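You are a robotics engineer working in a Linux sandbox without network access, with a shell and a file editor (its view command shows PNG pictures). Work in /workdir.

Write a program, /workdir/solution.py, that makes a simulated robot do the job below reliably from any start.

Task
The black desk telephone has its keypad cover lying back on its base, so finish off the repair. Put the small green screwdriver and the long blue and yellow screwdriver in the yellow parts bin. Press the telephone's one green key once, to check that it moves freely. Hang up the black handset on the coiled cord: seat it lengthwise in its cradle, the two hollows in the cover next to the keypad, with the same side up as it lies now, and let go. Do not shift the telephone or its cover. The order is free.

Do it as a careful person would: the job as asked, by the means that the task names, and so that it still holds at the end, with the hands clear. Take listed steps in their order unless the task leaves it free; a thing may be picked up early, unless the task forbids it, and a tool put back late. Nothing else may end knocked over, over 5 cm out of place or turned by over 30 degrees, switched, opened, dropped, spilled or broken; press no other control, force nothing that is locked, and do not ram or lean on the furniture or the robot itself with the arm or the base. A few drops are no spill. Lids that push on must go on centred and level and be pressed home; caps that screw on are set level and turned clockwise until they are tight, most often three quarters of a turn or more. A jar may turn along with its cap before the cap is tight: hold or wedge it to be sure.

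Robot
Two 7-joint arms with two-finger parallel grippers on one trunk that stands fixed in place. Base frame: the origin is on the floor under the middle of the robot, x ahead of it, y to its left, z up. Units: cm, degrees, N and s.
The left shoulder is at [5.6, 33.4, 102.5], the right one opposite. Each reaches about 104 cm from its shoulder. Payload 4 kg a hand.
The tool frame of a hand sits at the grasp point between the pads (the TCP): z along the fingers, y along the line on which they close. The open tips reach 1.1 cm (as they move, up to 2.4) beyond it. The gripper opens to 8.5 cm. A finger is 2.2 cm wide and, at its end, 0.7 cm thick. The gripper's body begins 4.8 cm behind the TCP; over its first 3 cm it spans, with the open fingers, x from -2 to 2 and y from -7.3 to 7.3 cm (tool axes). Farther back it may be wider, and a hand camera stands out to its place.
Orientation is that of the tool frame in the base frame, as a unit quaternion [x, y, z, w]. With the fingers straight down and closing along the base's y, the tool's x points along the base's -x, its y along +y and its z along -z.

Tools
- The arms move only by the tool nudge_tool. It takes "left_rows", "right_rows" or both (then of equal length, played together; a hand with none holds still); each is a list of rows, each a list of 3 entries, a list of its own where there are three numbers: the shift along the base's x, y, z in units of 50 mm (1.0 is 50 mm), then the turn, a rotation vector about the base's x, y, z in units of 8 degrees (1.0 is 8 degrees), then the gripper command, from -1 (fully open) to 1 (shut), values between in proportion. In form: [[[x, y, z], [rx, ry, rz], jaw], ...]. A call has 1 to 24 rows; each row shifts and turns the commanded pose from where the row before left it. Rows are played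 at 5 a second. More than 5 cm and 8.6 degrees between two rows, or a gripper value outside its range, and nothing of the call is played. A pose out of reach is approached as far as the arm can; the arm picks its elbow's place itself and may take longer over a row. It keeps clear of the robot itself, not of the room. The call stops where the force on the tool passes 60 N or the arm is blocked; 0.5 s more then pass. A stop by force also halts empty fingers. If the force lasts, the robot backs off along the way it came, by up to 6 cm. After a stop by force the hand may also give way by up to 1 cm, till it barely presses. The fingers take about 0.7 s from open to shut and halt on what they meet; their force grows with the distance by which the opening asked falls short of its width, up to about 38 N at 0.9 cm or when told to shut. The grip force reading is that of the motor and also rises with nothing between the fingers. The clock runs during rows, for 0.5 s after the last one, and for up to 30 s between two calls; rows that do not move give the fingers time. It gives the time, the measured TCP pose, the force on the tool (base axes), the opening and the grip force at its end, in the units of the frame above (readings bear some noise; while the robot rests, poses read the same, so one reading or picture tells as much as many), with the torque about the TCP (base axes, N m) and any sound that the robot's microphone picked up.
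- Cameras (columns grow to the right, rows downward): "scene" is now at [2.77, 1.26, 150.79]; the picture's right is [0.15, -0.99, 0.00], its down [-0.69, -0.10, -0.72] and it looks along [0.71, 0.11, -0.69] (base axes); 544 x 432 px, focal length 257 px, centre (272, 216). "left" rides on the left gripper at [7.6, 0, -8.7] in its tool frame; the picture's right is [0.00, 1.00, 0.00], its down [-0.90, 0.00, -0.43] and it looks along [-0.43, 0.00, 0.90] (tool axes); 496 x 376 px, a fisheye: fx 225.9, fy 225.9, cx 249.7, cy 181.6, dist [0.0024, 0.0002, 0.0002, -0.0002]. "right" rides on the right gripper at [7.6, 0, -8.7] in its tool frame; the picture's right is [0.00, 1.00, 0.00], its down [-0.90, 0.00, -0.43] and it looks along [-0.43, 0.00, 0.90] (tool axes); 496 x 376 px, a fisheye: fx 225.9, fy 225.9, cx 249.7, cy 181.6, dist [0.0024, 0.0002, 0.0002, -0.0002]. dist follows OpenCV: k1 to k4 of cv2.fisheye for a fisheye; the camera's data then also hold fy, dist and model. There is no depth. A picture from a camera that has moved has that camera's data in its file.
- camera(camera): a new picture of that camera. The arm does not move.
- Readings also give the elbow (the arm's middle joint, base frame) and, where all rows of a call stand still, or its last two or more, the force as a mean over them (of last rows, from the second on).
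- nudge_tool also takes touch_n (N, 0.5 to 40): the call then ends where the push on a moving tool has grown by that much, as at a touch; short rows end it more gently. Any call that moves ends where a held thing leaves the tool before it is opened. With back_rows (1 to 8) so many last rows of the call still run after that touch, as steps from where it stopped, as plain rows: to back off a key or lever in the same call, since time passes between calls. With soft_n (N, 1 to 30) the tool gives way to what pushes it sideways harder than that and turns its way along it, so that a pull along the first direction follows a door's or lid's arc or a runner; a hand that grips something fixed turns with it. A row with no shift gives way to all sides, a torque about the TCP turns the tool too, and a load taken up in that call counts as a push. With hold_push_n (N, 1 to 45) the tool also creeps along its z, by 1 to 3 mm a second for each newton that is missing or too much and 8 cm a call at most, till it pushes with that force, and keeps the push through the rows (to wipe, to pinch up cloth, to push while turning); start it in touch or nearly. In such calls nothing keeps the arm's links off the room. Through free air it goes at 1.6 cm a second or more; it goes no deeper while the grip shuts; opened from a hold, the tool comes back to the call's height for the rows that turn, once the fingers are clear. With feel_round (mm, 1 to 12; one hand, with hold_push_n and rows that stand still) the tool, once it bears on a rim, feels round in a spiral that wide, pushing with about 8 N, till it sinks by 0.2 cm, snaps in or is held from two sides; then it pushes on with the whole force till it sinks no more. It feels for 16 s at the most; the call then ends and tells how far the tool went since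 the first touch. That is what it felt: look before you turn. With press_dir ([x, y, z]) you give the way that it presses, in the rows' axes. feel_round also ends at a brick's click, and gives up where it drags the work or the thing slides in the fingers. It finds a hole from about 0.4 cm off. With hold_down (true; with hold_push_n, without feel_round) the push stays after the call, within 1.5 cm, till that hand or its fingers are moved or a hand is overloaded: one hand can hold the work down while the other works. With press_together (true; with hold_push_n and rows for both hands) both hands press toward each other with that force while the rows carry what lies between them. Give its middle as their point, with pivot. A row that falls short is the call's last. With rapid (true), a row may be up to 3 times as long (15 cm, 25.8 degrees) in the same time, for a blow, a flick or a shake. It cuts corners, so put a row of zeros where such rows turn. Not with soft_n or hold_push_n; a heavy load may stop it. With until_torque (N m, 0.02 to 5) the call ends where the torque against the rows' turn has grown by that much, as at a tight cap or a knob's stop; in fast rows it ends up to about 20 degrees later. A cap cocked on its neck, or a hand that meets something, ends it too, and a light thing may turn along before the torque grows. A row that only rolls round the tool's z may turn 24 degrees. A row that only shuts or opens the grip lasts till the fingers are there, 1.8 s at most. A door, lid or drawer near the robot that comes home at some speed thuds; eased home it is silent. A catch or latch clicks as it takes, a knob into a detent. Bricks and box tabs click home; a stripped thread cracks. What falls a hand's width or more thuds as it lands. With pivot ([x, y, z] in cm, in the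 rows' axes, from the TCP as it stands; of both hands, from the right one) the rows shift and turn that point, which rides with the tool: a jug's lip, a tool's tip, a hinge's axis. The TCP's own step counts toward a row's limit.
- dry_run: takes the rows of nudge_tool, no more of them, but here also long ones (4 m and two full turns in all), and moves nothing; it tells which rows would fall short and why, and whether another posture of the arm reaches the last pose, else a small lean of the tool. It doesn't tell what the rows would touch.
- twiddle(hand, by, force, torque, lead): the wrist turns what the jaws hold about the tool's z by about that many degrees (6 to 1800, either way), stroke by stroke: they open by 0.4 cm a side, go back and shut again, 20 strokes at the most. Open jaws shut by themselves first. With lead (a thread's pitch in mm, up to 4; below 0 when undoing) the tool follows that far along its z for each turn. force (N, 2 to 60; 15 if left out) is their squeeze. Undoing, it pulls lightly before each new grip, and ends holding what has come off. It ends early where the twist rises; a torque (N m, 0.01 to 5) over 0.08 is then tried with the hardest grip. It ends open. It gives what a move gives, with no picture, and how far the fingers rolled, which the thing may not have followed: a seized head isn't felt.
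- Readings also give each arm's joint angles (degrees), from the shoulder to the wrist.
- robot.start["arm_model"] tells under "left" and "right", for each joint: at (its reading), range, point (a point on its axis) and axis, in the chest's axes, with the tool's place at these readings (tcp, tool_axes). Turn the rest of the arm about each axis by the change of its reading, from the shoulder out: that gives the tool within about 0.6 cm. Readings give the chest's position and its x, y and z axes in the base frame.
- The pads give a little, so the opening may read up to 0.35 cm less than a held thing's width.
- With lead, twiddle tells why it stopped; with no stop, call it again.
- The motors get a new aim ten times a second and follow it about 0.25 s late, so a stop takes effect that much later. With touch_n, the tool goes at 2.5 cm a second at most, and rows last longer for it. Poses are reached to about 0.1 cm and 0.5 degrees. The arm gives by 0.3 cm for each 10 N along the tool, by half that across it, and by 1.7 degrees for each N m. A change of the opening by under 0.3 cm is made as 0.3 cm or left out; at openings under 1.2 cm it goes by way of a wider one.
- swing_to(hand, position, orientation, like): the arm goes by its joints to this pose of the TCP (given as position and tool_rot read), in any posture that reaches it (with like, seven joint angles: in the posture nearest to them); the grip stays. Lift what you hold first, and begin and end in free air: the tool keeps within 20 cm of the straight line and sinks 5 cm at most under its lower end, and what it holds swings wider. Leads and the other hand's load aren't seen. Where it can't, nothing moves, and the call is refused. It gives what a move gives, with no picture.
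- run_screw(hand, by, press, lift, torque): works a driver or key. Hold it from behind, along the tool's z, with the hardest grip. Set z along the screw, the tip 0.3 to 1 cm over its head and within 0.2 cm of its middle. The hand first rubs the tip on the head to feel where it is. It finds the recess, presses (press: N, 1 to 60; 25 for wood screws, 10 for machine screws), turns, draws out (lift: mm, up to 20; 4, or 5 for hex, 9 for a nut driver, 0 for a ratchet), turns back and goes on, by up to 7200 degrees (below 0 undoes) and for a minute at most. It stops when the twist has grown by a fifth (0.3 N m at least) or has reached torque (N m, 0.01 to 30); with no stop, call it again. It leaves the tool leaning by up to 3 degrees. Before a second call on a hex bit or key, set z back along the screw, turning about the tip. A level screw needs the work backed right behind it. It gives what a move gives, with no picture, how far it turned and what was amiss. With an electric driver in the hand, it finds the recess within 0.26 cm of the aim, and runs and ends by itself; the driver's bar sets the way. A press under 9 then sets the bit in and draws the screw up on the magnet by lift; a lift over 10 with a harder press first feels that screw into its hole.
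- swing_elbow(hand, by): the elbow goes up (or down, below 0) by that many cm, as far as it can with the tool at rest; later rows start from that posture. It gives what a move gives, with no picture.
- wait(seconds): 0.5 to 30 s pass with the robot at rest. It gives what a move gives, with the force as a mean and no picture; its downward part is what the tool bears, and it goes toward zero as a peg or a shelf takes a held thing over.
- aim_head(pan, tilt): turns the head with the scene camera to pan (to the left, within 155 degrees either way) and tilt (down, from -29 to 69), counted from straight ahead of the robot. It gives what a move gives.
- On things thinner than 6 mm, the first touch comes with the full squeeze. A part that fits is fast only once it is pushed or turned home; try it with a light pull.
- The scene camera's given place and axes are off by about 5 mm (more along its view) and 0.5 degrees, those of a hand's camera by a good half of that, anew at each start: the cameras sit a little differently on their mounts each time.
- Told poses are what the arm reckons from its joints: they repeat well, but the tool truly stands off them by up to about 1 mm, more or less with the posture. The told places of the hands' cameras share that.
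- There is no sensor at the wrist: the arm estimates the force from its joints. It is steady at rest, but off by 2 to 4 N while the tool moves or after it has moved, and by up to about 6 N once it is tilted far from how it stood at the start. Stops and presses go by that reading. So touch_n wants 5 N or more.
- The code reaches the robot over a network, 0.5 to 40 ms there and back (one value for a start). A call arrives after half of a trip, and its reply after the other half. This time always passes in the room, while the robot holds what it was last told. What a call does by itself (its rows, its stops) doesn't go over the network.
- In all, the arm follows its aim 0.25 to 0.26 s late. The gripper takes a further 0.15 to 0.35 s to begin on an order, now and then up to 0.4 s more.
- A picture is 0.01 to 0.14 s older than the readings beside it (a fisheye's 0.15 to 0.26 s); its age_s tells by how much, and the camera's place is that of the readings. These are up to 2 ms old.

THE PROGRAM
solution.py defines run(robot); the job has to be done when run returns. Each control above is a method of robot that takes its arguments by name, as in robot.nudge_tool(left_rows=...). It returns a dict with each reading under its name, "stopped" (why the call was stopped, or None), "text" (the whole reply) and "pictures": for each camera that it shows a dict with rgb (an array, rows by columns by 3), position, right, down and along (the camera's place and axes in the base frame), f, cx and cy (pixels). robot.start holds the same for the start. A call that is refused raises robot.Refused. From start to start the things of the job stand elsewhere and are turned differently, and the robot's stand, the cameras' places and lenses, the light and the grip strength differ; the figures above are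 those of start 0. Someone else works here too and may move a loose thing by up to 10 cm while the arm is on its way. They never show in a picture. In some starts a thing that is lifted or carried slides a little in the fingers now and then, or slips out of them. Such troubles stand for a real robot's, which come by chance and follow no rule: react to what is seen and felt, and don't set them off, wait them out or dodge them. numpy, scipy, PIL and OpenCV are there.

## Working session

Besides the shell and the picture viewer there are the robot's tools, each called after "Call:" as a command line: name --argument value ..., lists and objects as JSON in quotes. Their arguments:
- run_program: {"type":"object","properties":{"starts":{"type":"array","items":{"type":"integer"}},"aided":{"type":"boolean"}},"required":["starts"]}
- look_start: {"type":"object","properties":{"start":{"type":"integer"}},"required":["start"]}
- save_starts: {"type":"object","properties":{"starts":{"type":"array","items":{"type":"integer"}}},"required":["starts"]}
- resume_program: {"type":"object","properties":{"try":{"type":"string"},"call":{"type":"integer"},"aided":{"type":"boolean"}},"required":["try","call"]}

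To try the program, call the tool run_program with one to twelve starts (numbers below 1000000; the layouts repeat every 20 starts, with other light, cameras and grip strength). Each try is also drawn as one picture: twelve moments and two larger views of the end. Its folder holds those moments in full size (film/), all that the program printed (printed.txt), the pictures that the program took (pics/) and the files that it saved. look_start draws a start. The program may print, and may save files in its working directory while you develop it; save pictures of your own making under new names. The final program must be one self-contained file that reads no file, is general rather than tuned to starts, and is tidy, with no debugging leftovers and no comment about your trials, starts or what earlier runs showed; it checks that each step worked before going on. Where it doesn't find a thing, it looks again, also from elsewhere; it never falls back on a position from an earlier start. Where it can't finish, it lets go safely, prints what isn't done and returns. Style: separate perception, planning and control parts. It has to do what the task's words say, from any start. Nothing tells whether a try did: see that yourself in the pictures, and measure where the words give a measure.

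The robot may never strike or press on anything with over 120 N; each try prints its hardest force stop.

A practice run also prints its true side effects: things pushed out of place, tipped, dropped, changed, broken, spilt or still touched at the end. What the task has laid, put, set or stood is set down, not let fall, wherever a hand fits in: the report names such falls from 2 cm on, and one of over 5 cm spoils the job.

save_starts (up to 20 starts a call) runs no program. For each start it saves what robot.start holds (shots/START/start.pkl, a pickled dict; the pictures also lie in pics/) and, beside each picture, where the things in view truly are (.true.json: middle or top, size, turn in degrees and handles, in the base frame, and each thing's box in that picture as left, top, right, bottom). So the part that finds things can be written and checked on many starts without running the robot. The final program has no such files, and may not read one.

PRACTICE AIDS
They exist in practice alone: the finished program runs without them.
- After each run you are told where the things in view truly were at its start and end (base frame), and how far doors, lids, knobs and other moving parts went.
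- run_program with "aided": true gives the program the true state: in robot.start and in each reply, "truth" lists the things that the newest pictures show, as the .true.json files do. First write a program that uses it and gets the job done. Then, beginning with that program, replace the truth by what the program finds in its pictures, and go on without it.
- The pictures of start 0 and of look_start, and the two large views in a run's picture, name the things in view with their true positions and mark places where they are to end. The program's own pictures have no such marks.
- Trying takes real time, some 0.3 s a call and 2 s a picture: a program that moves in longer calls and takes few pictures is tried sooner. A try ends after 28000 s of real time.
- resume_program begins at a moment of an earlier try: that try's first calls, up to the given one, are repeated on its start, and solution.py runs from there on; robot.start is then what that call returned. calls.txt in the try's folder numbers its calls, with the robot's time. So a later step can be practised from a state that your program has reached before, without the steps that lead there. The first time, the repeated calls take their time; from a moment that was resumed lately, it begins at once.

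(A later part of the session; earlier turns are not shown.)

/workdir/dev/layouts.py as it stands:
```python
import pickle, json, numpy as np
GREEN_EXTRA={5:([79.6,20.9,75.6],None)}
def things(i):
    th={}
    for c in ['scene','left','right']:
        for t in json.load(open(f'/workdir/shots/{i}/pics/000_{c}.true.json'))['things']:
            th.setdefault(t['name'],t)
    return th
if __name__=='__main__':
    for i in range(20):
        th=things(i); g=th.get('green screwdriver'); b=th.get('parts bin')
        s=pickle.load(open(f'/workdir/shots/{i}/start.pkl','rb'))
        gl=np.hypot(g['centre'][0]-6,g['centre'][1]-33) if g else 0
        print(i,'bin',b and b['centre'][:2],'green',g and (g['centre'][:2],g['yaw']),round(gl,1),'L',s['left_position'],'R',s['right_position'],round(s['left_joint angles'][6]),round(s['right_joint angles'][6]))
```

```bash
cd /workdir && cat src/f_job.py
```

```text
# ======================================================================================
# The job
# ======================================================================================

ROUNDS = 3
TRIES = 4
HANDOVER_COST = 3.0  # of laying a screwdriver down on its way to the bin and taking it anew


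class Job:
    def __init__(self, robot):
        self.robot, readings = robot, dict(robot.start)
        self.arms = {side: Arm(robot, side, readings) for side in ("left", "right")}
        self.reaches = [arm.reach for arm in self.arms.values()]
        self.scene = Scene()
        self.load = None
        self.failed_grasps = []
        self.laid_in_bin, self.seen_in_bin = set(), set()
        self.key_pressed = self.hung_up = False

    # ---- looking ----

    def bring(self, side, pose):
        """Swings one hand to a pose above the bench, with the other one parked."""
        for arm in self.arms.values():
            if arm.side != side:
                arm.park()
        arm = self.arms[side]
        arm.withdraw()
        if not within(arm.pose, pose, 1.0, 1.0):
            arm.swing(pose)
        return arm

    def look_at(self, target, solid, reaches=None, **wishes):
        """Points a hand's camera at a spot, past all but the thing looked for; returns the arm and its picture."""
        parked = [arm.side for arm in self.arms.values() if arm.parked]
        obstacles = Obstacles(self.scene, solid, inside_bin=self.scene.over_bin(target))
        side, pose = plan_view(reaches or self.reaches, parked, target, obstacles, **wishes)
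        if side is None:
            raise Setback("no hand can look there")
        arm = self.bring(side, pose)
        return arm, arm.look()

    def survey(self):
        """Gets the arms out of the head camera's way, finds the large things with it and readies the hands' cameras."""
        for arm in self.arms.values():
            arm.draw_in()
        pan, tilt = self.robot.start["head pan, tilt"]
        for aside in (0, 20, -20):
            if aside:
                self.arms["left"].call("aim_head", pan=pan + aside, tilt=tilt)
            view = View(self.robot.camera(camera="scene")["pictures"]["scene"])
            if all([solid in self.scene.poses or self.scene.locate(view, solid) for solid in (PHONE, BIN, HANDSET)]):
                break
        self.require(PHONE)
        for arm in self.arms.values():
            self.calibrate(arm)

    def find(self, solid):
        """Has a hand's camera look at a thing from close by, searching the bench if need be."""
        for spot in plan_search(self.scene, solid):
            for _ in range(2):
                try:
                    _, view = self.look_at(spot, solid)
                except Setback:
                    break
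                shows = self.scene.locate(view, solid)
                self.scene.take_in(view, solid)
                if not shows:
                    break
                looked_at, spot = spot, plan_search(self.scene, solid)[0]
                if norm(spot - looked_at) < 8.0:
                    return
        raise Setback(f"the {solid.name} is not to be seen")

    def require(self, *solids):
        for solid in solids:
            if solid not in self.scene.poses:
                self.find(solid)

    def measure_keypad(self, arm, view):
        mount_errors = self.scene.measure_keypad(arm.side, view)
        for side, mount_error in (mount_errors or {}).items():
            self.arms[side].mount_error = mount_error
        return mount_errors is not None

    def calibrate(self, arm):
        """Looks at the keypad from several sides, which tells how the hand's camera sits on its mount."""
        if not arm.calibrated:
            for swivel, distance in ((-60.0, 25.0), (60.0, 25.0), (0.0, 36.0)):
                keypad = origin(self.scene.poses[PHONE] @ PHONE.KEYPAD)
                _, view = self.look_at(keypad, PHONE, [arm.reach], distance=distance, swivel=swivel)
                arm.calibrated |= self.measure_keypad(arm, view)

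    # ---- taking and carrying ----

    def grasps(self, shape):
        grasps = plan_taking(self.scene, shape, self.reaches)
        for grasp in grasps:
            grasp.cost += sum(within(grasp.tool, failed, 0.7, 10.0) for failed in self.failed_grasps)
        return grasps

    def refine(self, arm, shape, grasp):
        """The same style of grasp by a new picture, or None if the thing is no longer there."""
        before, view = self.scene.poses[shape], arm.look()
        if not self.scene.locate(view, shape) or not within(self.scene.poses[shape], before, 2.5, 15.0):
            return None
        self.scene.locate(view, BIN)
        return min((new for new in self.grasps(shape) if new.style[:3] == grasp.style[:3]),
                   key=lambda new: new.cost + abs(new.style[3] - grasp.style[3]), default=None)

    def hover_over(self, shape, onward_cost):
        """Brings a hand straight above a thing; returns the grasp, or None if it has to be planned anew."""
        self.find(shape)
        grasp, _ = choose_grasp(self.grasps(shape), onward_cost)
        if grasp is None:
            raise Setback(f"no hand can take the {shape.name} where it lies")
        arm = self.arms[grasp.side]
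        self.calibrate(arm)
        self.bring(arm.side, arm.reach.raised(grasp.tool))
        for _ in range(2):
            if (grasp := self.refine(arm, shape, grasp)) is None:
                return None
            arm.set_opening(grasp.opening)
            arm.glide(shift(z=OVER_RIM if self.scene.in_bin(shape) else APPROACH) @ grasp.tool)
        return grasp

    def close_on(self, shape, grasp):
        """Goes down around a thing and shuts the fingers; returns whether they hold it."""
        arm, expected = self.arms[grasp.side], self.scene.poses[shape]
        if arm.feel_toward(grasp.entering(grasp.opening)) > 0.45:
            self.failed_grasps.append(grasp.tool)
            return False
        seen, fit = refit_lying(arm.look(), shape, expected)
        if fit < 0.45 or apart(seen, expected)[0] > 1.3:
            self.failed_grasps.append(grasp.tool)
            return False
        for opening in np.arange(grasp.opening - 1.2, grasp.width + 1.4, -1.2):
            arm.glide(min(arm.aim, grasp.entering(opening), key=lambda pose: -origin(pose)[2]))
            arm.set_opening(opening)
            arm.glide(grasp.entering(opening))
        arm.glide(grasp.tool)
        arm.set_opening(0.0)
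        if abs(arm.width - grasp.width) < min(0.5, 0.6 * grasp.width):
            return True
        self.failed_grasps.append(grasp.tool)
        arm.set_opening(grasp.opening)
        return False

    def pick_up(self, shape, onward_cost):
        for _ in range(TRIES):
            grasp = self.hover_over(shape, onward_cost)
            if grasp is not None and self.close_on(shape, grasp):
                break
        else:
            raise Setback(f"the fingers did not get hold of the {shape.name}")
        arm, lift = self.arms[grasp.side], 3.0 if self.scene.in_bin(shape) else APPROACH
        self.load = Load(arm, shape, grasp)
        del self.scene.poses[shape]
        arm.glide(shift(z=lift) @ grasp.tool, 1.5)
        self.look_at_load()

    def look_at_load(self):
        """Sees how the thing now sits in the fingers; returns the picture without it."""
        load = self.load
        view = load.arm.look()
        behind = self.scene.pieces(PHONE) if load.shape is HANDSET else []
        pose = fit_held(view.without(behind), load.shape, load.pose) if load.gripped else None
        if pose is None:
            raise Setback(f"the {load.shape.name} is not in the fingers as it was taken")
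        load.grasp.hold = inv(load.arm.pose) @ pose
        return view.without(pieces_of(load.shape, pose))

    def carry(self, goal):
        arm = self.load.arm
        poses = plan_carry(arm.reach, arm.aim, goal, self.load.points, Obstacles(self.scene))
        arm.glide(poses[0], 2.0)
        arm.travel(poses[1:])
        arm.glide(goal, 2.0)

    def let_go(self):
        load, self.load = self.load, None
        self.scene.lay(load.shape, load.pose)
        load.arm.set_opening(load.grasp.width + RELEASE_GAP)
        load.arm.withdraw()

    def lay_on_table(self, tool):
        self.carry(shift(z=APPROACH) @ tool)
        self.load.arm.feel_toward(tool)
        self.let_go()

    def recover(self):
        """After a setback: a thing still in the hand goes back to where it was taken, and the hands go up."""
        if (load := self.load) is not None:
            load.arm.call("wait", seconds=1.0)
            with contextlib.suppress(Setback):
                if load.gripped:
                    self.lay_on_table(load.grasp.tool)
            with contextlib.suppress(Setback):
                if self.load is not None and load.gripped:
                    load.arm.feel_toward(shift(z=TABLE - lowest(load.arm.aim, load.points)) @ load.arm.aim)
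            if self.load is not None:
                self.let_go()
        for arm in self.arms.values():
            arm.withdraw()

    # ---- the key ----

    def press_key(self):
        self.require(PHONE)
        side, on_key = plan_press(self.scene.poses[PHONE], self.reaches, Obstacles(self.scene, PHONE))
        if side is None:
            raise Setback("the green key is out of reach")
        arm = self.arms[side]
        self.calibrate(arm)

        def over_key(height):
            return self.scene.poses[PHONE] @ PHONE.GREEN_KEY @ shift(z=height) @ on_key

        self.bring(side, arm.reach.raised(over_key(0.0)))
        arm.glide(over_key(5.0))
        if not (arm.calibrated and self.measure_keypad(arm, arm.look())):
            raise Setback("the keypad does not show from close by")
        arm.set_opening(0.0)
        arm.glide(over_key(0.6), 1.5)
        inward = origin(over_key(-1.0)) - origin(over_key(0.0))
        self.key_pressed = arm.press(over_key(0.0), inward, np.arange(-0.15, 1.0, 0.15), 8.0)
        arm.withdraw()
        if not self.key_pressed:
            raise Setback("the green key did not click")

    # ---- the screwdrivers ----

    def into_bin(self, shape, grasp, near=None):
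        return plan_into_bin(self.scene, shape, grasp, self.arms[grasp.side].reach, near)

    def lower_into_bin(self, dearest):
        """Returns whether the screwdriver was laid in the bin; if not, it is still in the hand."""
        load, arm = self.load, self.load.arm
        plan = self.into_bin(load.shape, load.grasp)
        if plan.cost > dearest:
            return False
        self.carry(plan.above)
        for attempt in range(TRIES):
            if not self.scene.locate(self.look_at_load(), BIN):
                return False
            before, plan = plan, self.into_bin(load.shape, load.grasp, plan.tool)
            if plan.cost > dearest + 1.5:
                return False
            self.carry(plan.above)
            if not within(plan.tool, before.tool, 3.0, 15.0):
                continue
            past_ledge = shift(z=APPROACH - OVER_RIM) @ plan.above
            if (all(arm.feel_toward(pose) < 0.5 for pose in (past_ledge, shift(z=APPROACH) @ plan.tool))
                    and arm.feel_toward(plan.tool) < 1.4 + 0.5 * attempt):
                self.let_go()
                return True
            arm.glide(shift(z=max(origin(past_ledge)[2] - origin(arm.aim)[2], 0.0)) @ arm.aim, 1.0)
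            arm.glide(past_ledge, 1.0)
            arm.glide(plan.above, 1.0)
        return False

    def hand_over(self):
        """Lays the screwdriver on the table in such a way that a new grasp gets it into the bin."""
        load, obstacles, costs = self.load, Obstacles(self.scene), {}

        def to_bin(grasp):
            if grasp.style not in costs:
                costs[grasp.style] = self.into_bin(load.shape, grasp).cost
            return costs[grasp.style]

        def onward_cost(lying):
            return choose_grasp(plan_grasps(load.shape, lying, self.reaches, obstacles, PLAIN_FIT), to_bin)[1]

        anchor = origin(self.scene.poses[BIN]) * (1, 1, 0)
        plan = plan_onto_table(load.shape, load.grasp, load.arm.reach, obstacles, anchor, onward_cost)
        if plan.tool is None:
            raise Setback(f"there is no room to lay the {load.shape.name} down")
        self.lay_on_table(plan.tool)

    def lay_anew(self, shape):
        """Takes up a screwdriver that has dropped into the bin and lays it down properly."""
        self.pick_up(shape, lambda grasp: 0.0)
        self.load.arm.feel_toward(self.load.grasp.tool)
        self.let_go()

    def check_bin(self):
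        for _ in range(2):
            _, view = self.look_at(origin(self.scene.poses[BIN]), BIN, distance=36.0)
            if self.scene.locate(view, BIN):
                self.scene.take_in(view, BIN)
                self.seen_in_bin = self.scene.look_into_bin(view)
                self.laid_in_bin &= self.seen_in_bin
                return
            self.find(BIN)
        raise Setback("the inside of the bin is not to be seen")

    def stowed(self, shape):
        return shape in self.laid_in_bin & self.seen_in_bin

    def stow(self, shape):
        self.require(PHONE, BIN)
        for dearest in HANDOVER_COST + np.arange(TRIES + 1):
            self.check_bin()
            if self.stowed(shape):
                return
            if shape in self.seen_in_bin:
                self.lay_anew(shape)
            else:
                self.pick_up(shape, lambda grasp, most=dearest: min(self.into_bin(shape, grasp).cost, most))
                if not self.lower_into_bin(dearest + 0.5):
                    self.hand_over()
                    continue
            self.laid_in_bin.add(shape)
        raise Setback(f"the {shape.name} does not go into the bin")

    # ---- the handset ----

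    def onto_cradle(self, grasp):
        reach = self.arms[grasp.side].reach
        return plan_onto_cradle(grasp, reach, self.scene.poses[PHONE], Obstacles(self.scene, HANDSET))

    def seat_handset(self, tool):
        """Sets the handset down and loosens the grip; if the hook is not down then, it is gripped again."""
        arm, clicks = self.load.arm, self.load.arm.clicks
        if arm.feel_toward(shift(z=2.0) @ tool) > 0.3:
            return False
        arm.press(tool, np.array((0.0, 0.0, -1.0)), np.arange(-1.6, 1.3, 0.2), 6.0)
        if arm.clicks == clicks and origin(arm.pose)[2] > origin(tool)[2] + 1.2:
            return False
        arm.set_opening(self.load.grasp.width + RELEASE_GAP)
        hook_down = (arm.clicks - clicks) % 2 == 1
        if not hook_down:
            arm.set_opening(0.0)
        return hook_down

    def hang_up(self):
        self.require(PHONE)
        self.pick_up(HANDSET, lambda grasp: self.onto_cradle(grasp).cost)
        load, arm = self.load, self.load.arm
        for _ in range(TRIES):
            # Beside the telephone the handset stands out against the table, and the keypad shows.
            beside = shift(*(-11.0 * self.scene.poses[PHONE][:3, 0]))
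            self.carry(beside @ self.onto_cradle(load.grasp).above)
            self.measure_keypad(arm, self.look_at_load())
            plan = self.onto_cradle(load.grasp)
            self.carry(plan.above)
            if self.seat_handset(plan.tool):
                self.let_go()
                self.scene.poses[HANDSET] = plan.thing
                return self.check_cradle()
            arm.glide(plan.above, 1.5)
        raise Setback("the handset did not settle on the hook")

    def check_cradle(self):
        for swivel in (0.0, 45.0, -45.0):
            keypad = origin(self.scene.poses[PHONE] @ PHONE.KEYPAD)
            _, view = self.look_at(keypad, PHONE, distance=28.0, swivel=swivel)
            if shows_hung_up(view, self.scene.poses[PHONE]):
                self.hung_up = True
                return
        raise Setback("the handset does not show in the cradle")

    # ---- all of it ----

    def open_steps(self):
        steps = (("press the green key", self.key_pressed, self.press_key),
                 ("put the blue screwdriver in the bin", self.stowed(BLUE), lambda: self.stow(BLUE)),
                 ("put the green screwdriver in the bin", self.stowed(GREEN), lambda: self.stow(GREEN)),
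                 ("hang up the handset", self.hung_up, self.hang_up))
        return {name: step for name, done, step in steps if not done}

    def attempt(self, name, step):
        """Returns whether a step ran through; after a setback the hands are empty and clear again."""
        try:
            step()
            return True
        except Setback as setback:
            print(f"Could not {name}: {setback}")
            with contextlib.suppress(Setback):
                self.recover()
            return False

    def work(self):
        self.attempt("survey the bench", self.survey)
        for _ in range(ROUNDS):
            for name, step in self.open_steps().items():
                any(self.attempt(name, step) for _ in range(3))
        for arm in self.arms.values():
            self.attempt("park an arm", arm.park)
        print("Not done: " + "; ".join(self.open_steps()) if self.open_steps() else "Done.")


def run(robot):
    Job(robot).work()
```

```bash
cd /workdir && ls runs | tail -12; ls runs/018_start20 runs/018_start20/pics; cat runs/018_start20/printed.txt | head -60; cat dev/exp5.py; cat dev/lib.py; cat dev/ed.py; cat dev/log.sh; cat dev/mont.py
```

```text
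011_start1
011_start5
012_start1
013_start1
014_start1
015_start1
016_start1
017_start20
017_start21
017_start23
017_start25
018_start20
runs/018_start20:
calls.txt
film
film.png
pics
printed.txt
solution.py

runs/018_start20/pics:
080_right.json
080_right.png
081_scene.json
081_scene.png
084_right.json
084_right.png
087_right.json
087_right.png
090_right.json
090_right.png
094_right.json
094_right.png
097_right.json
097_right.png
[[ 0.709  0.631  0.314]
 [ 0.497 -0.764  0.412]
 [ 0.5   -0.136 -0.855]]
start [85.03, -4.87, 77.92] [0.0, -2.6, 3.2] 4.88 0.0 None ([80.1, -7.6, 75.9], -141.0, 3, [73.9, 77.9])
shut [85.02, -4.88, 77.95] [-0.6, -1.9, 5.0] 2.73 30.9 None ([81.3, -8.5, 76.1], -135.0, 4, [74.3, 77.9])
up [85.02, -4.93, 78.27] [-0.1, -2.8, 1.6] 2.73 30.8 None ([81.2, -8.5, 76.5], -136.0, 4, [74.7, 78.2])
up [84.99, -4.87, 78.89] [-0.3, -2.6, 1.1] 2.73 30.8 None ([81.2, -8.5, 77.1], -136.0, 4, [75.3, 78.9])
up [85.02, -4.87, 80.38] [-0.4, -2.1, 0.0] 2.73 31.1 None ([81.2, -8.5, 78.6], -136.0, 4, [76.8, 80.4])
up [85.02, -4.86, 81.87] [-0.7, -2.8, 1.2] 0.0 25.1 stopped in row 3 (right hand): the held thing left the tool; the commanded pose is now the measured one ([79.4, -8.3, 75.9], -132.0, 90, [73.9, 77.9])
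up [85.03, -4.87, 84.37] [0.1, -4.1, 0.8] 0.0 25.0 None ([79.4, -8.3, 75.9], -132.0, 90, [73.9, 77.9])

def run(robot):
    readings=dict(robot.start)
    import pickle
    readings.update({k:v for k,v in pickle.load(open('/workdir/shots/0/start.pkl','rb')).items() if k not in readings}) if False else None
    def st(r,tag):
        tool=rigid(r['right_position'],Rotation.from_quat(r['right_tool_rot']))
        t=[t for t in r.get('truth',[]) if t['name']=='blue screwdriver']
        print(tag,r['right_position'],r['right_wrist_force'],r['right_grip_width'],r['right_gripper_force'],r['stopped'],t and (t[0]['centre'],t[0]['yaw'],t[0].get('tilt'),t[0]['foot_top_z']))
    z=[0,0,0]
    print(np.round(Rotation.from_quat(robot.start['right_tool_rot']).as_matrix(),3))
    st(robot.start,'start')
    r=robot.nudge_tool(right_rows=[[z,z,1.0]]*3); st(r,'shut'); robot.wait(seconds=0.5); robot.camera(camera='right'); robot.camera(camera='scene')
    for k in range(5):
        r=robot.nudge_tool(right_rows=[[[0,0,0.1],z,1.0]]*(1+k//2*2)); st(r,'up'); robot.wait(seconds=0.5); robot.camera(camera='right')
import sys, json, time, glob, os
sys.path.insert(0,'/workdir/dev')
from PIL import Image
for _f in ('a_geometry','b_shapes','c_perception','d_planning'):
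    exec(compile(open(f'/workdir/src/{_f}.py').read(),_f,'exec'))
from layouts import things
np.set_printoptions(precision=2,suppress=True,linewidth=190)
def layout(i):
    th=things(i%20); b=th['parts bin']['centre']
    B=shift(b[0],b[1],TABLE)@turn('z',-45); C=B@shift(17.71,-27.73)
    P=C@shift(5.3,1.15); blue=BLUE.lying(*origin(C@shift(17.36,5.52))[:2],-141); H=HANDSET.lying(*origin(C@shift(-20.84,3.02))[:2],-104)
    g=th.get('green screwdriver',{'centre':[79.6,20.9],'yaw':5}); G=GREEN.lying(*g['centre'][:2],g['yaw'])
    return B,P,blue,H,G
def load(path,opening=8.5,mount=None):
    d=json.load(open(path[:-4]+'.json')); d['rgb']=np.array(Image.open(path).convert('RGB'))
    v=View(d,np.eye(4) if mount is None else mount); v.raw=d['rgb']
    if v.fisheye is not None:
        v.tool=v.told@inv(CAMERA_MOUNT); v.blocked|=v.covered([mapped(v.tool,p) for p in hand_pieces(opening)])
    return v
def draw(v,items=(),masks=(),scale=1.0):
    im=cv2.resize(v.raw,None,fx=scale,fy=scale,interpolation=cv2.INTER_CUBIC); im=(255*(im/255.)**0.75).astype(np.uint8)
    def outline(m,c):
        m=cv2.resize(m.astype(np.uint8),im.shape[1::-1],interpolation=cv2.INTER_NEAREST); im[(m>0)&(cv2.erode(m,np.ones((3,3)))==0)]=c
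    outline(v.blocked,(255,0,255))
    for m in masks: outline(m,(0,255,255))
    for solid,pose in items:
        if pose is None: continue
        px=v.pixels.reshape(-1,2); k=close_by(v,solid,pose,px,2.5); m=np.zeros(len(px),bool); m[k]=solid.gaps(pose,v.eye,v.rays(px[k]))<0; outline(m.reshape(v.blocked.shape),(255,0,0))
    return im
def montage(ims,cols,out='/workdir/view/a.png'):
    h=max(i.shape[0] for i in ims); w=max(i.shape[1] for i in ims); M=np.zeros((h*((len(ims)+cols-1)//cols),w*cols,3),np.uint8)
    for k,i in enumerate(ims): M[k//cols*h:k//cols*h+i.shape[0],k%cols*w:k%cols*w+i.shape[1]]=i
    Image.fromarray(M).save(out)
def err(p,t):
    if p is None: return 'None'
    d=inv(t)@p; return '(%.2f %.2f %.2f|%.1f)'%(*origin(d),heading(d))
def edit(path, *pairs):
    s=open('/workdir/src/'+path).read()
    for a,b in pairs:
        assert s.count(a)==1,(path,a,s.count(a))
        s=s.replace(a,b)
    open('/workdir/src/'+path,'w').write(s)
def between(path,a,b,new):
    s=open('/workdir/src/'+path).read(); i=s.index(a); j=s.index(b,i); open('/workdir/src/'+path,'w').write(s[:i]+new+s[j:])
#!/bin/bash
# log.sh run [from to width]: the log without routine lines
f=/workdir/runs/$1/log.txt; [ -f $f ] || f=$(ls /workdir/runs/$1/*/log.txt 2>/dev/null | head -1); [ -f "$f" ] || f=/workdir/runs/$1/printed.txt
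grep -v "locate .* None\|< feel\|> feel\|< look_at\|> look_at\|< measure\|> measure\|> refine\|> calibrate\|> close_on\|> hover\|> let_go\|camera [lr]" $f | sed 's/^ *//; s/nudge_tool/nt/; s/ screwdriver//g' | cut -c1-${4:-170} | sed -n "${2:-1},${3:-400}p"
import sys
from PIL import Image, ImageDraw
out=sys.argv[1]; cols=int(sys.argv[2]); sc=float(sys.argv[3]); fs=sys.argv[4:]
ims=[Image.open(f).convert('RGB') for f in fs]
w=int(max(i.width for i in ims)*sc); h=int(max(i.height for i in ims)*sc)
rows=(len(ims)+cols-1)//cols
m=Image.new('RGB',(w*cols,h*rows))
for k,i in enumerate(ims):
    j=i.resize((int(i.width*sc),int(i.height*sc)),Image.LANCZOS)
    ImageDraw.Draw(j).text((3,3),'/'.join(fs[k].split('/')[-3:]),fill=(255,255,0))
    m.paste(j,((k%cols)*w,(k//cols)*h))
m.save(out)
```

```bash
cd /workdir && python dev/mont.py view/a.png 3 1.0 runs/018_start20/pics/0{80,84,87,90,94,97}_right.png; ls runs/017_start20 runs/017_start21; cat runs/018_start20/pics/080_right.json | head -30
```

```text
runs/017_start20:
calls.txt
film
film.png
pics
printed.txt
solution.py

runs/017_start21:
calls.txt
film
film.png
pics
printed.txt
solution.py
{"position": [87.69, -4.69, 89.17], "right": [0.6321, -0.7629, -0.1361], "down": [-0.7746, -0.6264, -0.0865], "along": [-0.0192, 0.1601, -0.9869], "f": 225.9, "cx": 249.7, "cy": 181.6, "fy": 225.9, "dist": [0.0024, 0.0002, 0.0002, -0.0002], "model": "fisheye", "age_s": 0.231}
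```

View /workdir/view/a.png

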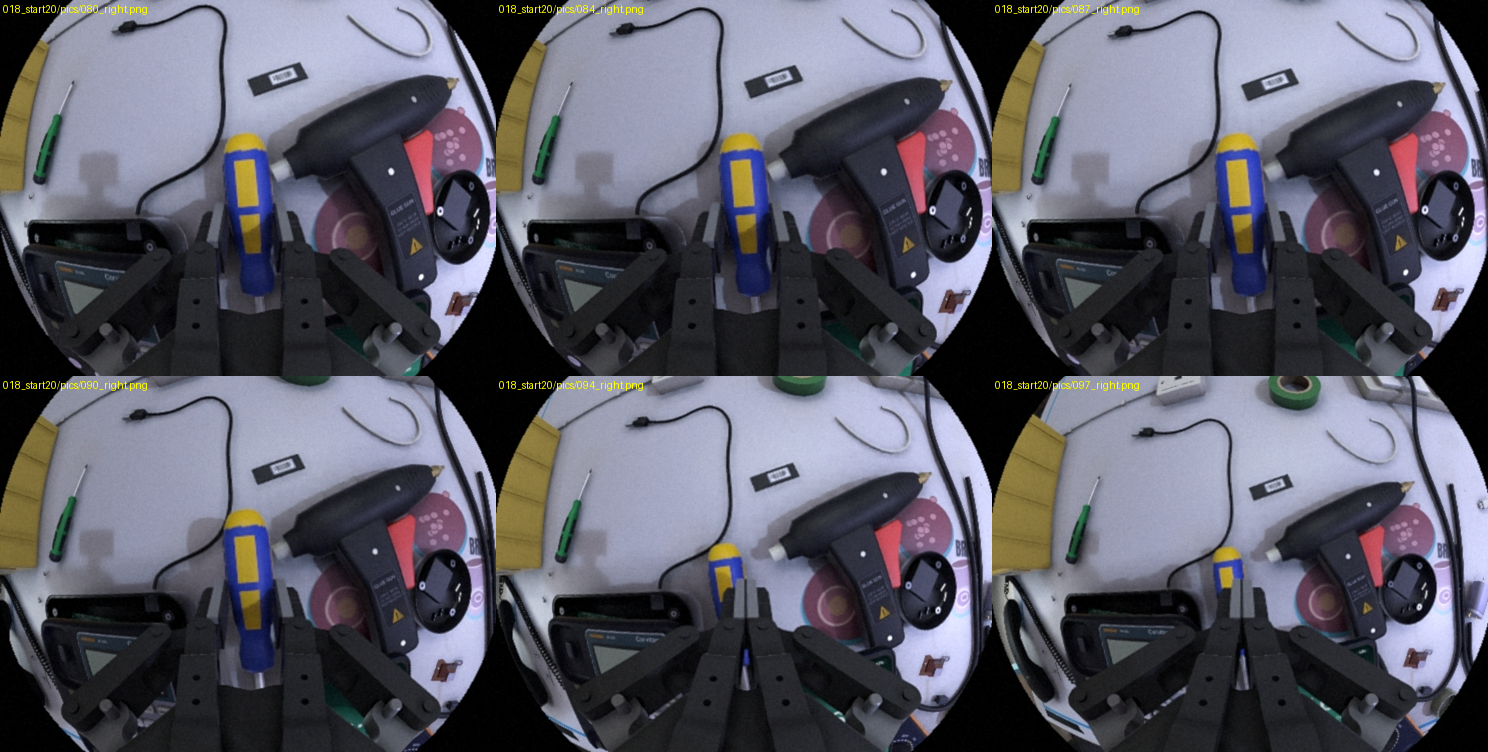

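```bash
cd /workdir && grep -n "| blue\|STOPPED\|Could not\|fit_held\|Grasp" runs/017_start20/printed.txt | cut -c1-210 | head -70
```

```text
85:      > refine right blue screwdriver Grasp('right', -6.5, 180, 30) open 3.5 cost 2.21 tool (84.64 -4.35 77.89|yaw 33.8 pitch -29.7)
89:      < refine Grasp('right', -6.5, 180, 30) open 3.5 cost 2.23 tool (84.61 -4.38 77.89|yaw 34.4 pitch -29.7)
91:      #51 nudge_tool R t=129 rows 6 at [84.63, -4.3, 85.91] F [-0.3, -2.2, 2.0] w 3.55 j3 1 | blue  [-9.9, 1.1, 5.8] span 4.0
92:      > refine right blue screwdriver Grasp('right', -6.5, 180, 30) open 3.5 cost 2.23 tool (84.61 -4.38 77.89|yaw 34.4 pitch -29.7)
96:      < refine Grasp('right', -6.5, 180, 30) open 4.8 cost 2.12 tool (85.04 -4.88 77.89|yaw 34.7 pitch -29.7)
97:      #54 nudge_tool R t=133 rows 3 at [84.62, -4.29, 85.93] F [-0.3, -2.4, 1.9] w 4.88 j3 1 | blue  [-9.9, 1.1, 5.8] span 4.0
98:      #55 nudge_tool R t=134 rows 1 at [84.99, -4.83, 85.83] F [-0.1, -1.7, 2.3] w 4.88 j3 1 | blue  [-9.8, 0.4, 5.8] span 4.0
99:    < hover_over Grasp('right', -6.5, 180, 30) open 4.8 cost 2.12 tool (85.04 -4.88 77.89|yaw 34.7 pitch -29.7)
100:    > close_on blue screwdriver Grasp('right', -6.5, 180, 30) open 4.8 cost 2.12 tool (85.04 -4.88 77.89|yaw 34.7 pitch -29.7)
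102:        #56 nudge_tool R t=139 rows 21 at [85.05, -4.84, 77.78] F [0.5, -2.6, 3.5] w 4.88 j3 -1 | blue  [-5.8, -0.8, -1.1] span 4.0
105:      #59 nudge_tool R t=141 rows 1 at [85.06, -4.85, 77.93] F [0.0, -2.6, 3.2] w 4.88 j3 -1 | blue  [-5.9, -0.8, -1.0] span 4.0
106:      #60 nudge_tool R t=142 rows 3 at [85.05, -4.86, 77.96] F [-0.6, -1.9, 5.0] w 2.73 j3 -1 | blue  [-5.4, 0.7, -1.1] span 3.6
108:    #61 nudge_tool R t=144 rows 7 at [85.06, -4.89, 85.24] F [-0.5, -1.9, 1.8] w 0.00 j3 -0 STOPPED stopped in row 7 (right hand): the held thing left the tool; the commanded pose is now the measured one | 
111:Could not put the blue screwdriver in the bin: it slipped out of the fingers
114:    #63 nudge_tool R t=147 rows 3 at [85.06, -4.9, 85.24] F [-1.1, -2.4, 1.6] w 4.37 j3 -0 | blue  [-9.6, 0.4, 5.3] span 4.0
134:      > refine right blue screwdriver Grasp('right', 0.8, 0, -18) open 2.0 cost 3.58 tool (79.52 -8.93 77.67|yaw -120.8 pitch 18.0)
138:      < refine Grasp('right', 0.8, 0, -18) open 1.4 cost 3.73 tool (79.53 -8.86 77.67|yaw -121.7 pitch 18.0)
140:      #77 nudge_tool R t=178 rows 6 at [79.47, -8.91, 85.63] F [0.7, -1.2, 1.3] w 1.44 j3 3 | blue  [1.8, -0.1, 9.7] span 4.0
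141:      > refine right blue screwdriver Grasp('right', 0.8, 0, -18) open 1.4 cost 3.73 tool (79.53 -8.86 77.67|yaw -121.7 pitch 18.0)
145:      < refine Grasp('right', 0.8, 0, -18) open 2.0 cost 4.70 tool (78.91 -8.65 77.83|yaw -136.6 pitch 17.8)
146:      #80 nudge_tool R t=183 rows 3 at [79.56, -8.87, 85.66] F [1.0, -1.5, 1.8] w 2.03 j3 3 | blue  [1.8, -0.0, 9.7] span 4.0
147:      #81 nudge_tool R t=184 rows 4 at [78.89, -8.69, 85.91] F [0.1, -1.4, 1.6] w 2.03 j3 3 | blue  [1.6, -1.7, 9.9] span 4.0
148:    < hover_over Grasp('right', 0.8, 0, -18) open 2.0 cost 4.70 tool (78.91 -8.65 77.83|yaw -136.6 pitch 17.8)
149:    > close_on blue screwdriver Grasp('right', 0.8, 0, -18) open 2.0 cost 4.70 tool (78.91 -8.65 77.83|yaw -136.6 pitch 17.8)
151:        #82 nudge_tool R t=189 rows 21 at [79.15, -8.63, 78.75] F [-1.2, -2.6, 9.8] w 2.03 j3 3 | blue  [-0.4, -0.6, 3.1] span 4.0
166:      > refine right blue screwdriver Grasp('right', 0.8, 180, 18) open 2.0 cost 3.58 tool (79.42 -8.91 77.67|yaw 58.8 pitch -18.0)
170:      < refine Grasp('right', 0.8, 180, 18) open 2.0 cost 3.57 tool (79.51 -8.94 77.67|yaw 59.1 pitch -18.0)
172:      #95 nudge_tool R t=221 rows 6 at [79.45, -8.88, 85.6] F [-0.3, -2.4, 1.7] w 1.99 j3 -0 | blue  [-1.8, -0.0, 9.6] span 4.0
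173:      > refine right blue screwdriver Grasp('right', 0.8, 180, 18) open 2.0 cost 3.57 tool (79.51 -8.94 77.67|yaw 59.1 pitch -18.0)
177:      < refine Grasp('right', 0.8, 180, 18) open 2.0 cost 3.58 tool (79.49 -8.90 77.67|yaw 58.5 pitch -18.0)
178:      #98 nudge_tool R t=225 rows 1 at [79.46, -8.89, 85.59] F [0.1, -2.0, 1.9] w 1.99 j3 -0 | blue  [-1.8, -0.0, 9.6] span 4.0
179:    < hover_over Grasp('right', 0.8, 180, 18) open 2.0 cost 3.58 tool (79.49 -8.90 77.67|yaw 58.5 pitch -18.0)
180:    > close_on blue screwdriver Grasp('right', 0.8, 180, 18) open 2.0 cost 3.58 tool (79.49 -8.90 77.67|yaw 58.5 pitch -18.0)
182:        #99 nudge_tool R t=230 rows 21 at [79.45, -8.84, 77.65] F [-1.5, -0.7, 4.3] w 1.95 j3 -1 | blue  [0.6, 0.0, 2.0] span 4.0
185:      #102 nudge_tool R t=232 rows 3 at [79.48, -8.79, 77.66] F [-0.1, -0.2, 3.2] w 0.55 j3 -1 | blue  [0.7, -0.0, 2.1] span 4.0
187:    #103 nudge_tool R t=234 rows 7 at [79.49, -8.9, 85.65] F [-0.1, -2.4, 0.5] w 0.55 j3 -1 | blue  [0.7, -0.1, 2.1] span 4.0
190:        fit_held [0.4s] told (80.21 -7.71 83.85|yaw -121.3 pitch 2.8) fitted (80.20 -7.81 83.84|yaw -121.3 pitch 2.8) rel (0.09 0.05 0.00|yaw 0.0 pitch 0.0)
199:        #106 nudge_tool R t=240 rows 4 at [79.47, -8.94, 91.16] F [-0.2, -1.3, -0.3] w 0.55 j3 -2 | blue  [0.7, -0.0, 2.0] span 5.4
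200:        #107 nudge_tool R t=244 rows 18 at [59.58, 20.6, 91.27] F [0.9, -3.7, 1.0] w 0.55 j3 3 | blue  [0.6, -0.1, 2.1] span 6.1
201:        #108 nudge_tool R t=248 rows 13 at [46.22, 40.0, 91.13] F [-0.8, -2.5, 1.0] w 0.55 j3 -20 | blue  [0.7, -0.0, 2.0] span 4.5
202:        #109 swing_elbow R t=249 at [46.22, 39.99, 91.21] F [-0.8, -2.2, 0.7] w 0.55 j3 -20 | blue  [0.7, -0.0, 2.0] span 4.5
203:        #110 nudge_tool R t=250 rows 4 at [46.25, 40.03, 86.19] F [-0.2, -1.7, 1.8] w 0.55 j3 -20 | blue  [0.7, -0.1, 2.0] span 3.7
205:        #111 nudge_tool R t=255 rows 21 at [46.25, 39.96, 78.18] F [-0.8, -1.6, -0.2] w 0.55 j3 -18 | blue  [0.7, -0.0, 2.0] span 3.7
215:Could not put the blue screwdriver in the bin: the right arm did not get through: out of reach
226:Could not put the blue screwdriver in the bin: the right arm did not get through: out of reach
237:Could not put the green screwdriver in the bin: the right arm did not get through: out of reach
248:Could not put the green screwdriver in the bin: the right arm did not get through: out of reach
259:Could not put the green screwdriver in the bin: the right arm did not get through: out of reach
292:Could not hang up the handset: the handset is not to be seen
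325:Could not hang up the handset: the handset is not to be seen
358:Could not hang up the handset: the handset is not to be seen
369:Could not put the blue screwdriver in the bin: the right arm did not get through: out of reach
380:Could not put the blue screwdriver in the bin: the right arm did not get through: out of reach
391:Could not put the blue screwdriver in the bin: the right arm did not get through: out of reach
402:Could not put the green screwdriver in the bin: the right arm did not get through: out of reach
413:Could not put the green screwdriver in the bin: the right arm did not get through: out of reach
424:Could not put the green screwdriver in the bin: the right arm did not get through: out of reach
457:Could not hang up the handset: the handset is not to be seen
490:Could not hang up the handset: the handset is not to be seen
523:Could not hang up the handset: the handset is not to be seen
534:Could not put the blue screwdriver in the bin: the right arm did not get through: out of reach
545:Could not put the blue screwdriver in the bin: the right arm did not get through: out of reach
556:Could not put the blue screwdriver in the bin: the right arm did not get through: out of reach
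567:Could not put the green screwdriver in the bin: the right arm did not get through: out of reach
578:Could not put the green screwdriver in the bin: the right arm did not get through: out of reach
589:Could not put the green screwdriver in the bin: the right arm did not get through: out of reach
622:Could not hang up the handset: the handset is not to be seen
655:Could not hang up the handset: the handset is not to be seen
688:Could not hang up the handset: the handset is not to be seen
695:Could not park an arm: the right arm did not get through: out of reach
```

```bash
cd /workdir && for s in 21 23 25; do echo == $s; grep "STOPPED\|Could not\|Grasp\|! \|cpu\|Done\|Not done\|into_bin P\|plan_onto_table" runs/017_start$s/printed.txt | sed 's/^ *//' | cut -c1-190 | uniq | head -50; done
```

```text
== 21
> refine right blue screwdriver Grasp('right', -7.3, 180, 18) open 4.2 cost 1.01 tool (78.52 -3.56 77.88|yaw 35.8 pitch -17.8)
< refine Grasp('right', -7.3, 180, 18) open 4.2 cost 1.03 tool (78.47 -3.56 77.88|yaw 36.2 pitch -17.8)
> refine right blue screwdriver Grasp('right', -7.3, 180, 18) open 4.2 cost 1.03 tool (78.47 -3.56 77.88|yaw 36.2 pitch -17.8)
< refine Grasp('right', -7.3, 180, 18) open 4.2 cost 1.08 tool (78.48 -3.51 77.88|yaw 36.6 pitch -17.8)
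< hover_over Grasp('right', -7.3, 180, 18) open 4.2 cost 1.08 tool (78.48 -3.51 77.88|yaw 36.6 pitch -17.8)
> close_on blue screwdriver Grasp('right', -7.3, 180, 18) open 4.2 cost 1.08 tool (78.48 -3.51 77.88|yaw 36.6 pitch -17.8)
into_bin Placement(inf tool (57.45 30.52 78.59|yaw -163.3 pitch -23.9) thing (63.80 32.12 76.85|yaw 11.3 pitch 3.0))
plan_onto_table [3.0s] Placement(2.10 tool (74.45 14.53 78.12|yaw -4.6 pitch -24.0) thing (67.90 14.83 75.90|yaw 180.0 pitch 3.0))
> refine left blue screwdriver Grasp('left', -5.7, 180, 12) open 4.1 cost 0.15 tool (73.24 15.05 77.53|yaw 0.3 pitch -12.0)
< refine Grasp('left', -5.7, 180, 12) open 4.1 cost 0.15 tool (73.18 15.03 77.53|yaw 0.2 pitch -12.0)
> refine left blue screwdriver Grasp('left', -5.7, 180, 12) open 4.1 cost 0.15 tool (73.18 15.03 77.53|yaw 0.2 pitch -12.0)
< refine Grasp('left', -5.7, 180, 12) open 4.1 cost 0.15 tool (73.24 14.94 77.53|yaw 1.2 pitch -12.0)
< hover_over Grasp('left', -5.7, 180, 12) open 4.1 cost 0.15 tool (73.24 14.94 77.53|yaw 1.2 pitch -12.0)
> close_on blue screwdriver Grasp('left', -5.7, 180, 12) open 4.1 cost 0.15 tool (73.24 14.94 77.53|yaw 1.2 pitch -12.0)
into_bin Placement(1.69 tool (62.32 29.34 78.34|yaw -106.3 pitch -11.5) thing (63.79 34.30 77.32|yaw 74.6 pitch 3.0))
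into_bin Placement(1.72 tool (62.34 29.35 78.34|yaw -106.6 pitch -11.5) thing (63.76 34.35 77.31|yaw 74.6 pitch 3.0))
> refine left green screwdriver Grasp('left', -1.2, 0, 6) open 7.2 cost 2.36 tool (77.66 25.68 77.53|yaw 36.5 pitch -6.0)
< refine Grasp('left', -1.2, 0, 6) open 8.5 cost 2.37 tool (77.92 25.13 77.53|yaw 35.2 pitch -6.0)
> refine left green screwdriver Grasp('left', -1.2, 0, 6) open 8.5 cost 2.37 tool (77.92 25.13 77.53|yaw 35.2 pitch -6.0)
< refine Grasp('left', -1.2, 0, 6) open 7.2 cost 2.28 tool (77.66 25.60 77.53|yaw 36.2 pitch -6.0)
< hover_over Grasp('left', -1.2, 0, 6) open 7.2 cost 2.28 tool (77.66 25.60 77.53|yaw 36.2 pitch -6.0)
> close_on green screwdriver Grasp('left', -1.2, 0, 6) open 7.2 cost 2.28 tool (77.66 25.60 77.53|yaw 36.2 pitch -6.0)
into_bin Placement(inf tool None thing None)
plan_onto_table [0.0s] Placement(inf tool None thing None)
! hand_over: there is no room to lay the green screwdriver down
! stow: there is no room to lay the green screwdriver down
Could not put the green screwdriver in the bin: there is no room to lay the green screwdriver down
> refine left green screwdriver Grasp('left', -1.2, 0, 6) open 3.7 cost 1.51 tool (77.92 25.10 77.53|yaw 36.1 pitch -6.0)
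< refine Grasp('left', -1.2, 0, 6) open 3.0 cost 0.84 tool (77.55 25.58 77.53|yaw 35.3 pitch -6.0)
> refine left green screwdriver Grasp('left', -1.2, 0, 6) open 3.0 cost 0.84 tool (77.55 25.58 77.53|yaw 35.3 pitch -6.0)
< refine Grasp('left', -1.2, 0, 6) open 3.0 cost 0.84 tool (77.56 25.54 77.53|yaw 35.5 pitch -6.0)
< hover_over Grasp('left', -1.2, 0, 6) open 3.0 cost 0.84 tool (77.56 25.54 77.53|yaw 35.5 pitch -6.0)
> close_on green screwdriver Grasp('left', -1.2, 0, 6) open 3.0 cost 0.84 tool (77.56 25.54 77.53|yaw 35.5 pitch -6.0)
into_bin Placement(inf tool None thing None)
plan_onto_table [0.0s] Placement(inf tool None thing None)
! hand_over: there is no room to lay the green screwdriver down
! stow: there is no room to lay the green screwdriver down
Could not put the green screwdriver in the bin: there is no room to lay the green screwdriver down
> refine left green screwdriver Grasp('left', -2.2, 0, 6) open 4.8 cost 1.34 tool (77.43 24.13 77.53|yaw 36.6 pitch -6.0)
< refine Grasp('left', -2.2, 0, 6) open 3.0 cost 1.04 tool (76.75 25.07 77.53|yaw 36.1 pitch -6.0)
> refine left green screwdriver Grasp('left', -2.2, 0, 6) open 3.0 cost 1.04 tool (76.75 25.07 77.53|yaw 36.1 pitch -6.0)
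< refine Grasp('left', -2.2, 0, 6) open 3.0 cost 0.99 tool (76.74 25.03 77.53|yaw 36.0 pitch -6.0)
< hover_over Grasp('left', -2.2, 0, 6) open 3.0 cost 0.99 tool (76.74 25.03 77.53|yaw 36.0 pitch -6.0)
> close_on green screwdriver Grasp('left', -2.2, 0, 6) open 3.0 cost 0.99 tool (76.74 25.03 77.53|yaw 36.0 pitch -6.0)
into_bin Placement(0.31 tool (64.56 37.43 78.12|yaw -83.2 pitch -6.0) thing (64.59 35.09 76.24|yaw -84.1 pitch 3.0))
into_bin Placement(0.89 tool (66.96 34.50 78.12|yaw -101.0 pitch -6.0) thing (66.65 32.21 76.23|yaw -101.1 pitch 3.0))
into_bin Placement(0.54 tool (66.95 34.54 78.12|yaw -100.6 pitch -6.1) thing (66.62 32.33 76.23|yaw -101.1 pitch 3.0))
> refine left handset Grasp('left', 0.0, 0, 18) open 7.0 cost 0.14 tool (44.47 17.78 78.68|yaw -104.7 pitch -18.0)
< refine Grasp('left', 0.0, 0, 18) open 7.0 cost 0.14 tool (44.41 17.74 78.68|yaw -104.4 pitch -18.0)
> refine left handset Grasp('left', 0.0, 0, 18) open 7.0 cost 0.14 tool (44.41 17.74 78.68|yaw -104.4 pitch -18.0)
== 23
> refine right blue screwdriver Grasp('right', -6.5, 180, 30) open 4.2 cost 1.90 tool (81.14 -22.29 78.09|yaw 30.5 pitch -29.0)
< refine Grasp('right', -6.5, 180, 30) open 4.2 cost 1.91 tool (81.15 -22.26 78.09|yaw 30.9 pitch -29.0)
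> refine right blue screwdriver Grasp('right', -6.5, 180, 30) open 4.2 cost 1.91 tool (81.15 -22.26 78.09|yaw 30.9 pitch -29.0)
< refine Grasp('right', -6.5, 180, 30) open 4.2 cost 1.94 tool (81.16 -22.22 78.09|yaw 31.7 pitch -29.0)
< hover_over Grasp('right', -6.5, 180, 30) open 4.2 cost 1.94 tool (81.16 -22.22 78.09|yaw 31.7 pitch -29.0)
> close_on blue screwdriver Grasp('right', -6.5, 180, 30) open 4.2 cost 1.94 tool (81.16 -22.22 78.09|yaw 31.7 pitch -29.0)
into_bin Placement(1.34 tool (71.90 16.80 78.54|yaw 14.1 pitch -30.0) thing (66.85 15.49 76.30|yaw -165.2 pitch 3.0))
into_bin Placement(1.29 tool (71.93 16.83 78.55|yaw 13.8 pitch -30.1) thing (66.82 15.52 76.30|yaw -165.2 pitch 3.0))
> refine right green screwdriver Grasp('right', -4.2, 0, 12) open 3.0 cost 0.70 tool (74.03 -1.47 77.60|yaw 21.1 pitch -12.0)
< refine Grasp('right', -4.2, 0, 12) open 3.0 cost 0.70 tool (74.04 -1.47 77.60|yaw 21.0 pitch -12.0)
> refine right green screwdriver Grasp('right', -4.2, 0, 12) open 3.0 cost 0.70 tool (74.04 -1.47 77.60|yaw 21.0 pitch -12.0)
< refine Grasp('right', -4.2, 0, 12) open 3.0 cost 0.70 tool (74.07 -1.47 77.60|yaw 20.9 pitch -12.0)
< hover_over Grasp('right', -4.2, 0, 12) open 3.0 cost 0.70 tool (74.07 -1.47 77.60|yaw 20.9 pitch -12.0)
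> close_on green screwdriver Grasp('right', -4.2, 0, 12) open 3.0 cost 0.70 tool (74.07 -1.47 77.60|yaw 20.9 pitch -12.0)
into_bin Placement(0.78 tool (65.43 12.92 78.19|yaw 9.6 pitch -11.9) thing (70.01 14.00 76.22|yaw 10.9 pitch 3.0))
into_bin Placement(0.88 tool (65.47 12.73 78.19|yaw 9.8 pitch -12.0) thing (70.02 13.78 76.22|yaw 11.0 pitch 3.0))
> refine right handset Grasp('right', 0.0, 0, 12) open 7.0 cost 0.06 tool (47.88 0.13 78.70|yaw -104.5 pitch -12.0)
< refine Grasp('right', 0.0, 0, 12) open 7.0 cost 0.06 tool (47.91 0.22 78.70|yaw -104.6 pitch -12.0)
> refine right handset Grasp('right', 0.0, 0, 12) open 7.0 cost 0.06 tool (47.91 0.22 78.70|yaw -104.6 pitch -12.0)
< refine Grasp('right', 0.0, 0, 12) open 7.0 cost 0.06 tool (47.89 0.16 78.70|yaw -104.6 pitch -12.0)
< hover_over Grasp('right', 0.0, 0, 12) open 7.0 cost 0.06 tool (47.89 0.16 78.70|yaw -104.6 pitch -12.0)
> close_on handset Grasp('right', 0.0, 0, 12) open 7.0 cost 0.06 tool (47.89 0.16 78.70|yaw -104.6 pitch -12.0)
Done.
cpu 49 s
== 25
> refine right blue screwdriver Grasp('right', -7.3, 0, -18) open 4.2 cost 0.83 tool (78.48 -10.56 77.88|yaw -143.8 pitch 17.8)
< refine Grasp('right', -7.3, 0, -18) open 4.2 cost 0.83 tool (78.50 -10.54 77.88|yaw -143.5 pitch 17.8)
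> refine right blue screwdriver Grasp('right', -7.3, 0, -18) open 4.2 cost 0.83 tool (78.50 -10.54 77.88|yaw -143.5 pitch 17.8)
< refine Grasp('right', -7.3, 0, -18) open 4.2 cost 0.86 tool (78.51 -10.48 77.88|yaw -143.4 pitch 17.8)
< hover_over Grasp('right', -7.3, 0, -18) open 4.2 cost 0.86 tool (78.51 -10.48 77.88|yaw -143.4 pitch 17.8)
> close_on blue screwdriver Grasp('right', -7.3, 0, -18) open 4.2 cost 0.86 tool (78.51 -10.48 77.88|yaw -143.4 pitch 17.8)
into_bin Placement(inf tool (58.22 23.45 78.30|yaw 20.7 pitch 17.9) thing (64.71 25.85 76.30|yaw 19.3 pitch 3.0))
plan_onto_table [4.5s] Placement(2.05 tool (76.34 4.67 78.10|yaw 162.3 pitch 17.7) thing (69.73 6.75 75.90|yaw 165.0 pitch 3.0))
> refine left blue screwdriver Grasp('left', -5.7, 180, 12) open 4.1 cost 0.15 tool (74.95 5.53 77.53|yaw -14.4 pitch -12.0)
< refine Grasp('left', -5.7, 180, 12) open 4.1 cost 0.15 tool (74.99 5.55 77.53|yaw -14.1 pitch -12.0)
> refine left blue screwdriver Grasp('left', -5.7, 180, 12) open 4.1 cost 0.15 tool (74.99 5.55 77.53|yaw -14.1 pitch -12.0)
< refine Grasp('left', -5.7, 180, 12) open 4.1 cost 0.15 tool (74.98 5.53 77.53|yaw -14.7 pitch -12.0)
< hover_over Grasp('left', -5.7, 180, 12) open 4.1 cost 0.15 tool (74.98 5.53 77.53|yaw -14.7 pitch -12.0)
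> close_on blue screwdriver Grasp('left', -5.7, 180, 12) open 4.1 cost 0.15 tool (74.98 5.53 77.53|yaw -14.7 pitch -12.0)
into_bin Placement(1.13 tool (62.51 21.85 78.35|yaw -104.9 pitch -12.0) thing (64.04 26.92 76.75|yaw 76.1 pitch 3.0))
into_bin Placement(1.22 tool (62.54 21.88 78.35|yaw -105.4 pitch -11.9) thing (64.03 26.95 76.75|yaw 76.1 pitch 3.0))
> refine left green screwdriver Grasp('left', -1.2, 0, 6) open 6.0 cost 2.09 tool (78.02 19.23 77.53|yaw -1.1 pitch -6.0)
< refine Grasp('left', -1.2, 0, 6) open 6.0 cost 2.01 tool (78.02 19.20 77.53|yaw -1.9 pitch -6.0)
> refine left green screwdriver Grasp('left', -1.2, 0, 6) open 6.0 cost 2.01 tool (78.02 19.20 77.53|yaw -1.9 pitch -6.0)
< refine Grasp('left', -1.2, 0, 6) open 6.0 cost 2.10 tool (77.98 19.21 77.53|yaw -1.1 pitch -6.0)
< hover_over Grasp('left', -1.2, 0, 6) open 6.0 cost 2.10 tool (77.98 19.21 77.53|yaw -1.1 pitch -6.0)
> close_on green screwdriver Grasp('left', -1.2, 0, 6) open 6.0 cost 2.10 tool (77.98 19.21 77.53|yaw -1.1 pitch -6.0)
into_bin Placement(0.51 tool (67.38 27.54 78.28|yaw -98.7 pitch -5.8) thing (67.55 26.04 76.41|yaw -96.8 pitch 3.0))
into_bin Placement(0.43 tool (67.41 27.47 78.28|yaw -98.2 pitch -5.9) thing (67.57 26.03 76.41|yaw -96.8 pitch 3.0))
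> refine left handset Grasp('left', 0.0, 0, 18) open 7.0 cost 0.15 tool (44.32 10.76 78.68|yaw -104.5 pitch -18.0)
< refine Grasp('left', 0.0, 0, 18) open 7.0 cost 0.15 tool (44.31 10.80 78.68|yaw -104.4 pitch -18.0)
> refine left handset Grasp('left', 0.0, 0, 18) open 7.0 cost 0.15 tool (44.31 10.80 78.68|yaw -104.4 pitch -18.0)
< refine Grasp('left', 0.0, 0, 18) open 7.0 cost 0.15 tool (44.31 10.76 78.68|yaw -104.4 pitch -18.0)
< hover_over Grasp('left', 0.0, 0, 18) open 7.0 cost 0.15 tool (44.31 10.76 78.68|yaw -104.4 pitch -18.0)
> close_on handset Grasp('left', 0.0, 0, 18) open 7.0 cost 0.15 tool (44.31 10.76 78.68|yaw -104.4 pitch -18.0)
Done.
cpu 65 s
```

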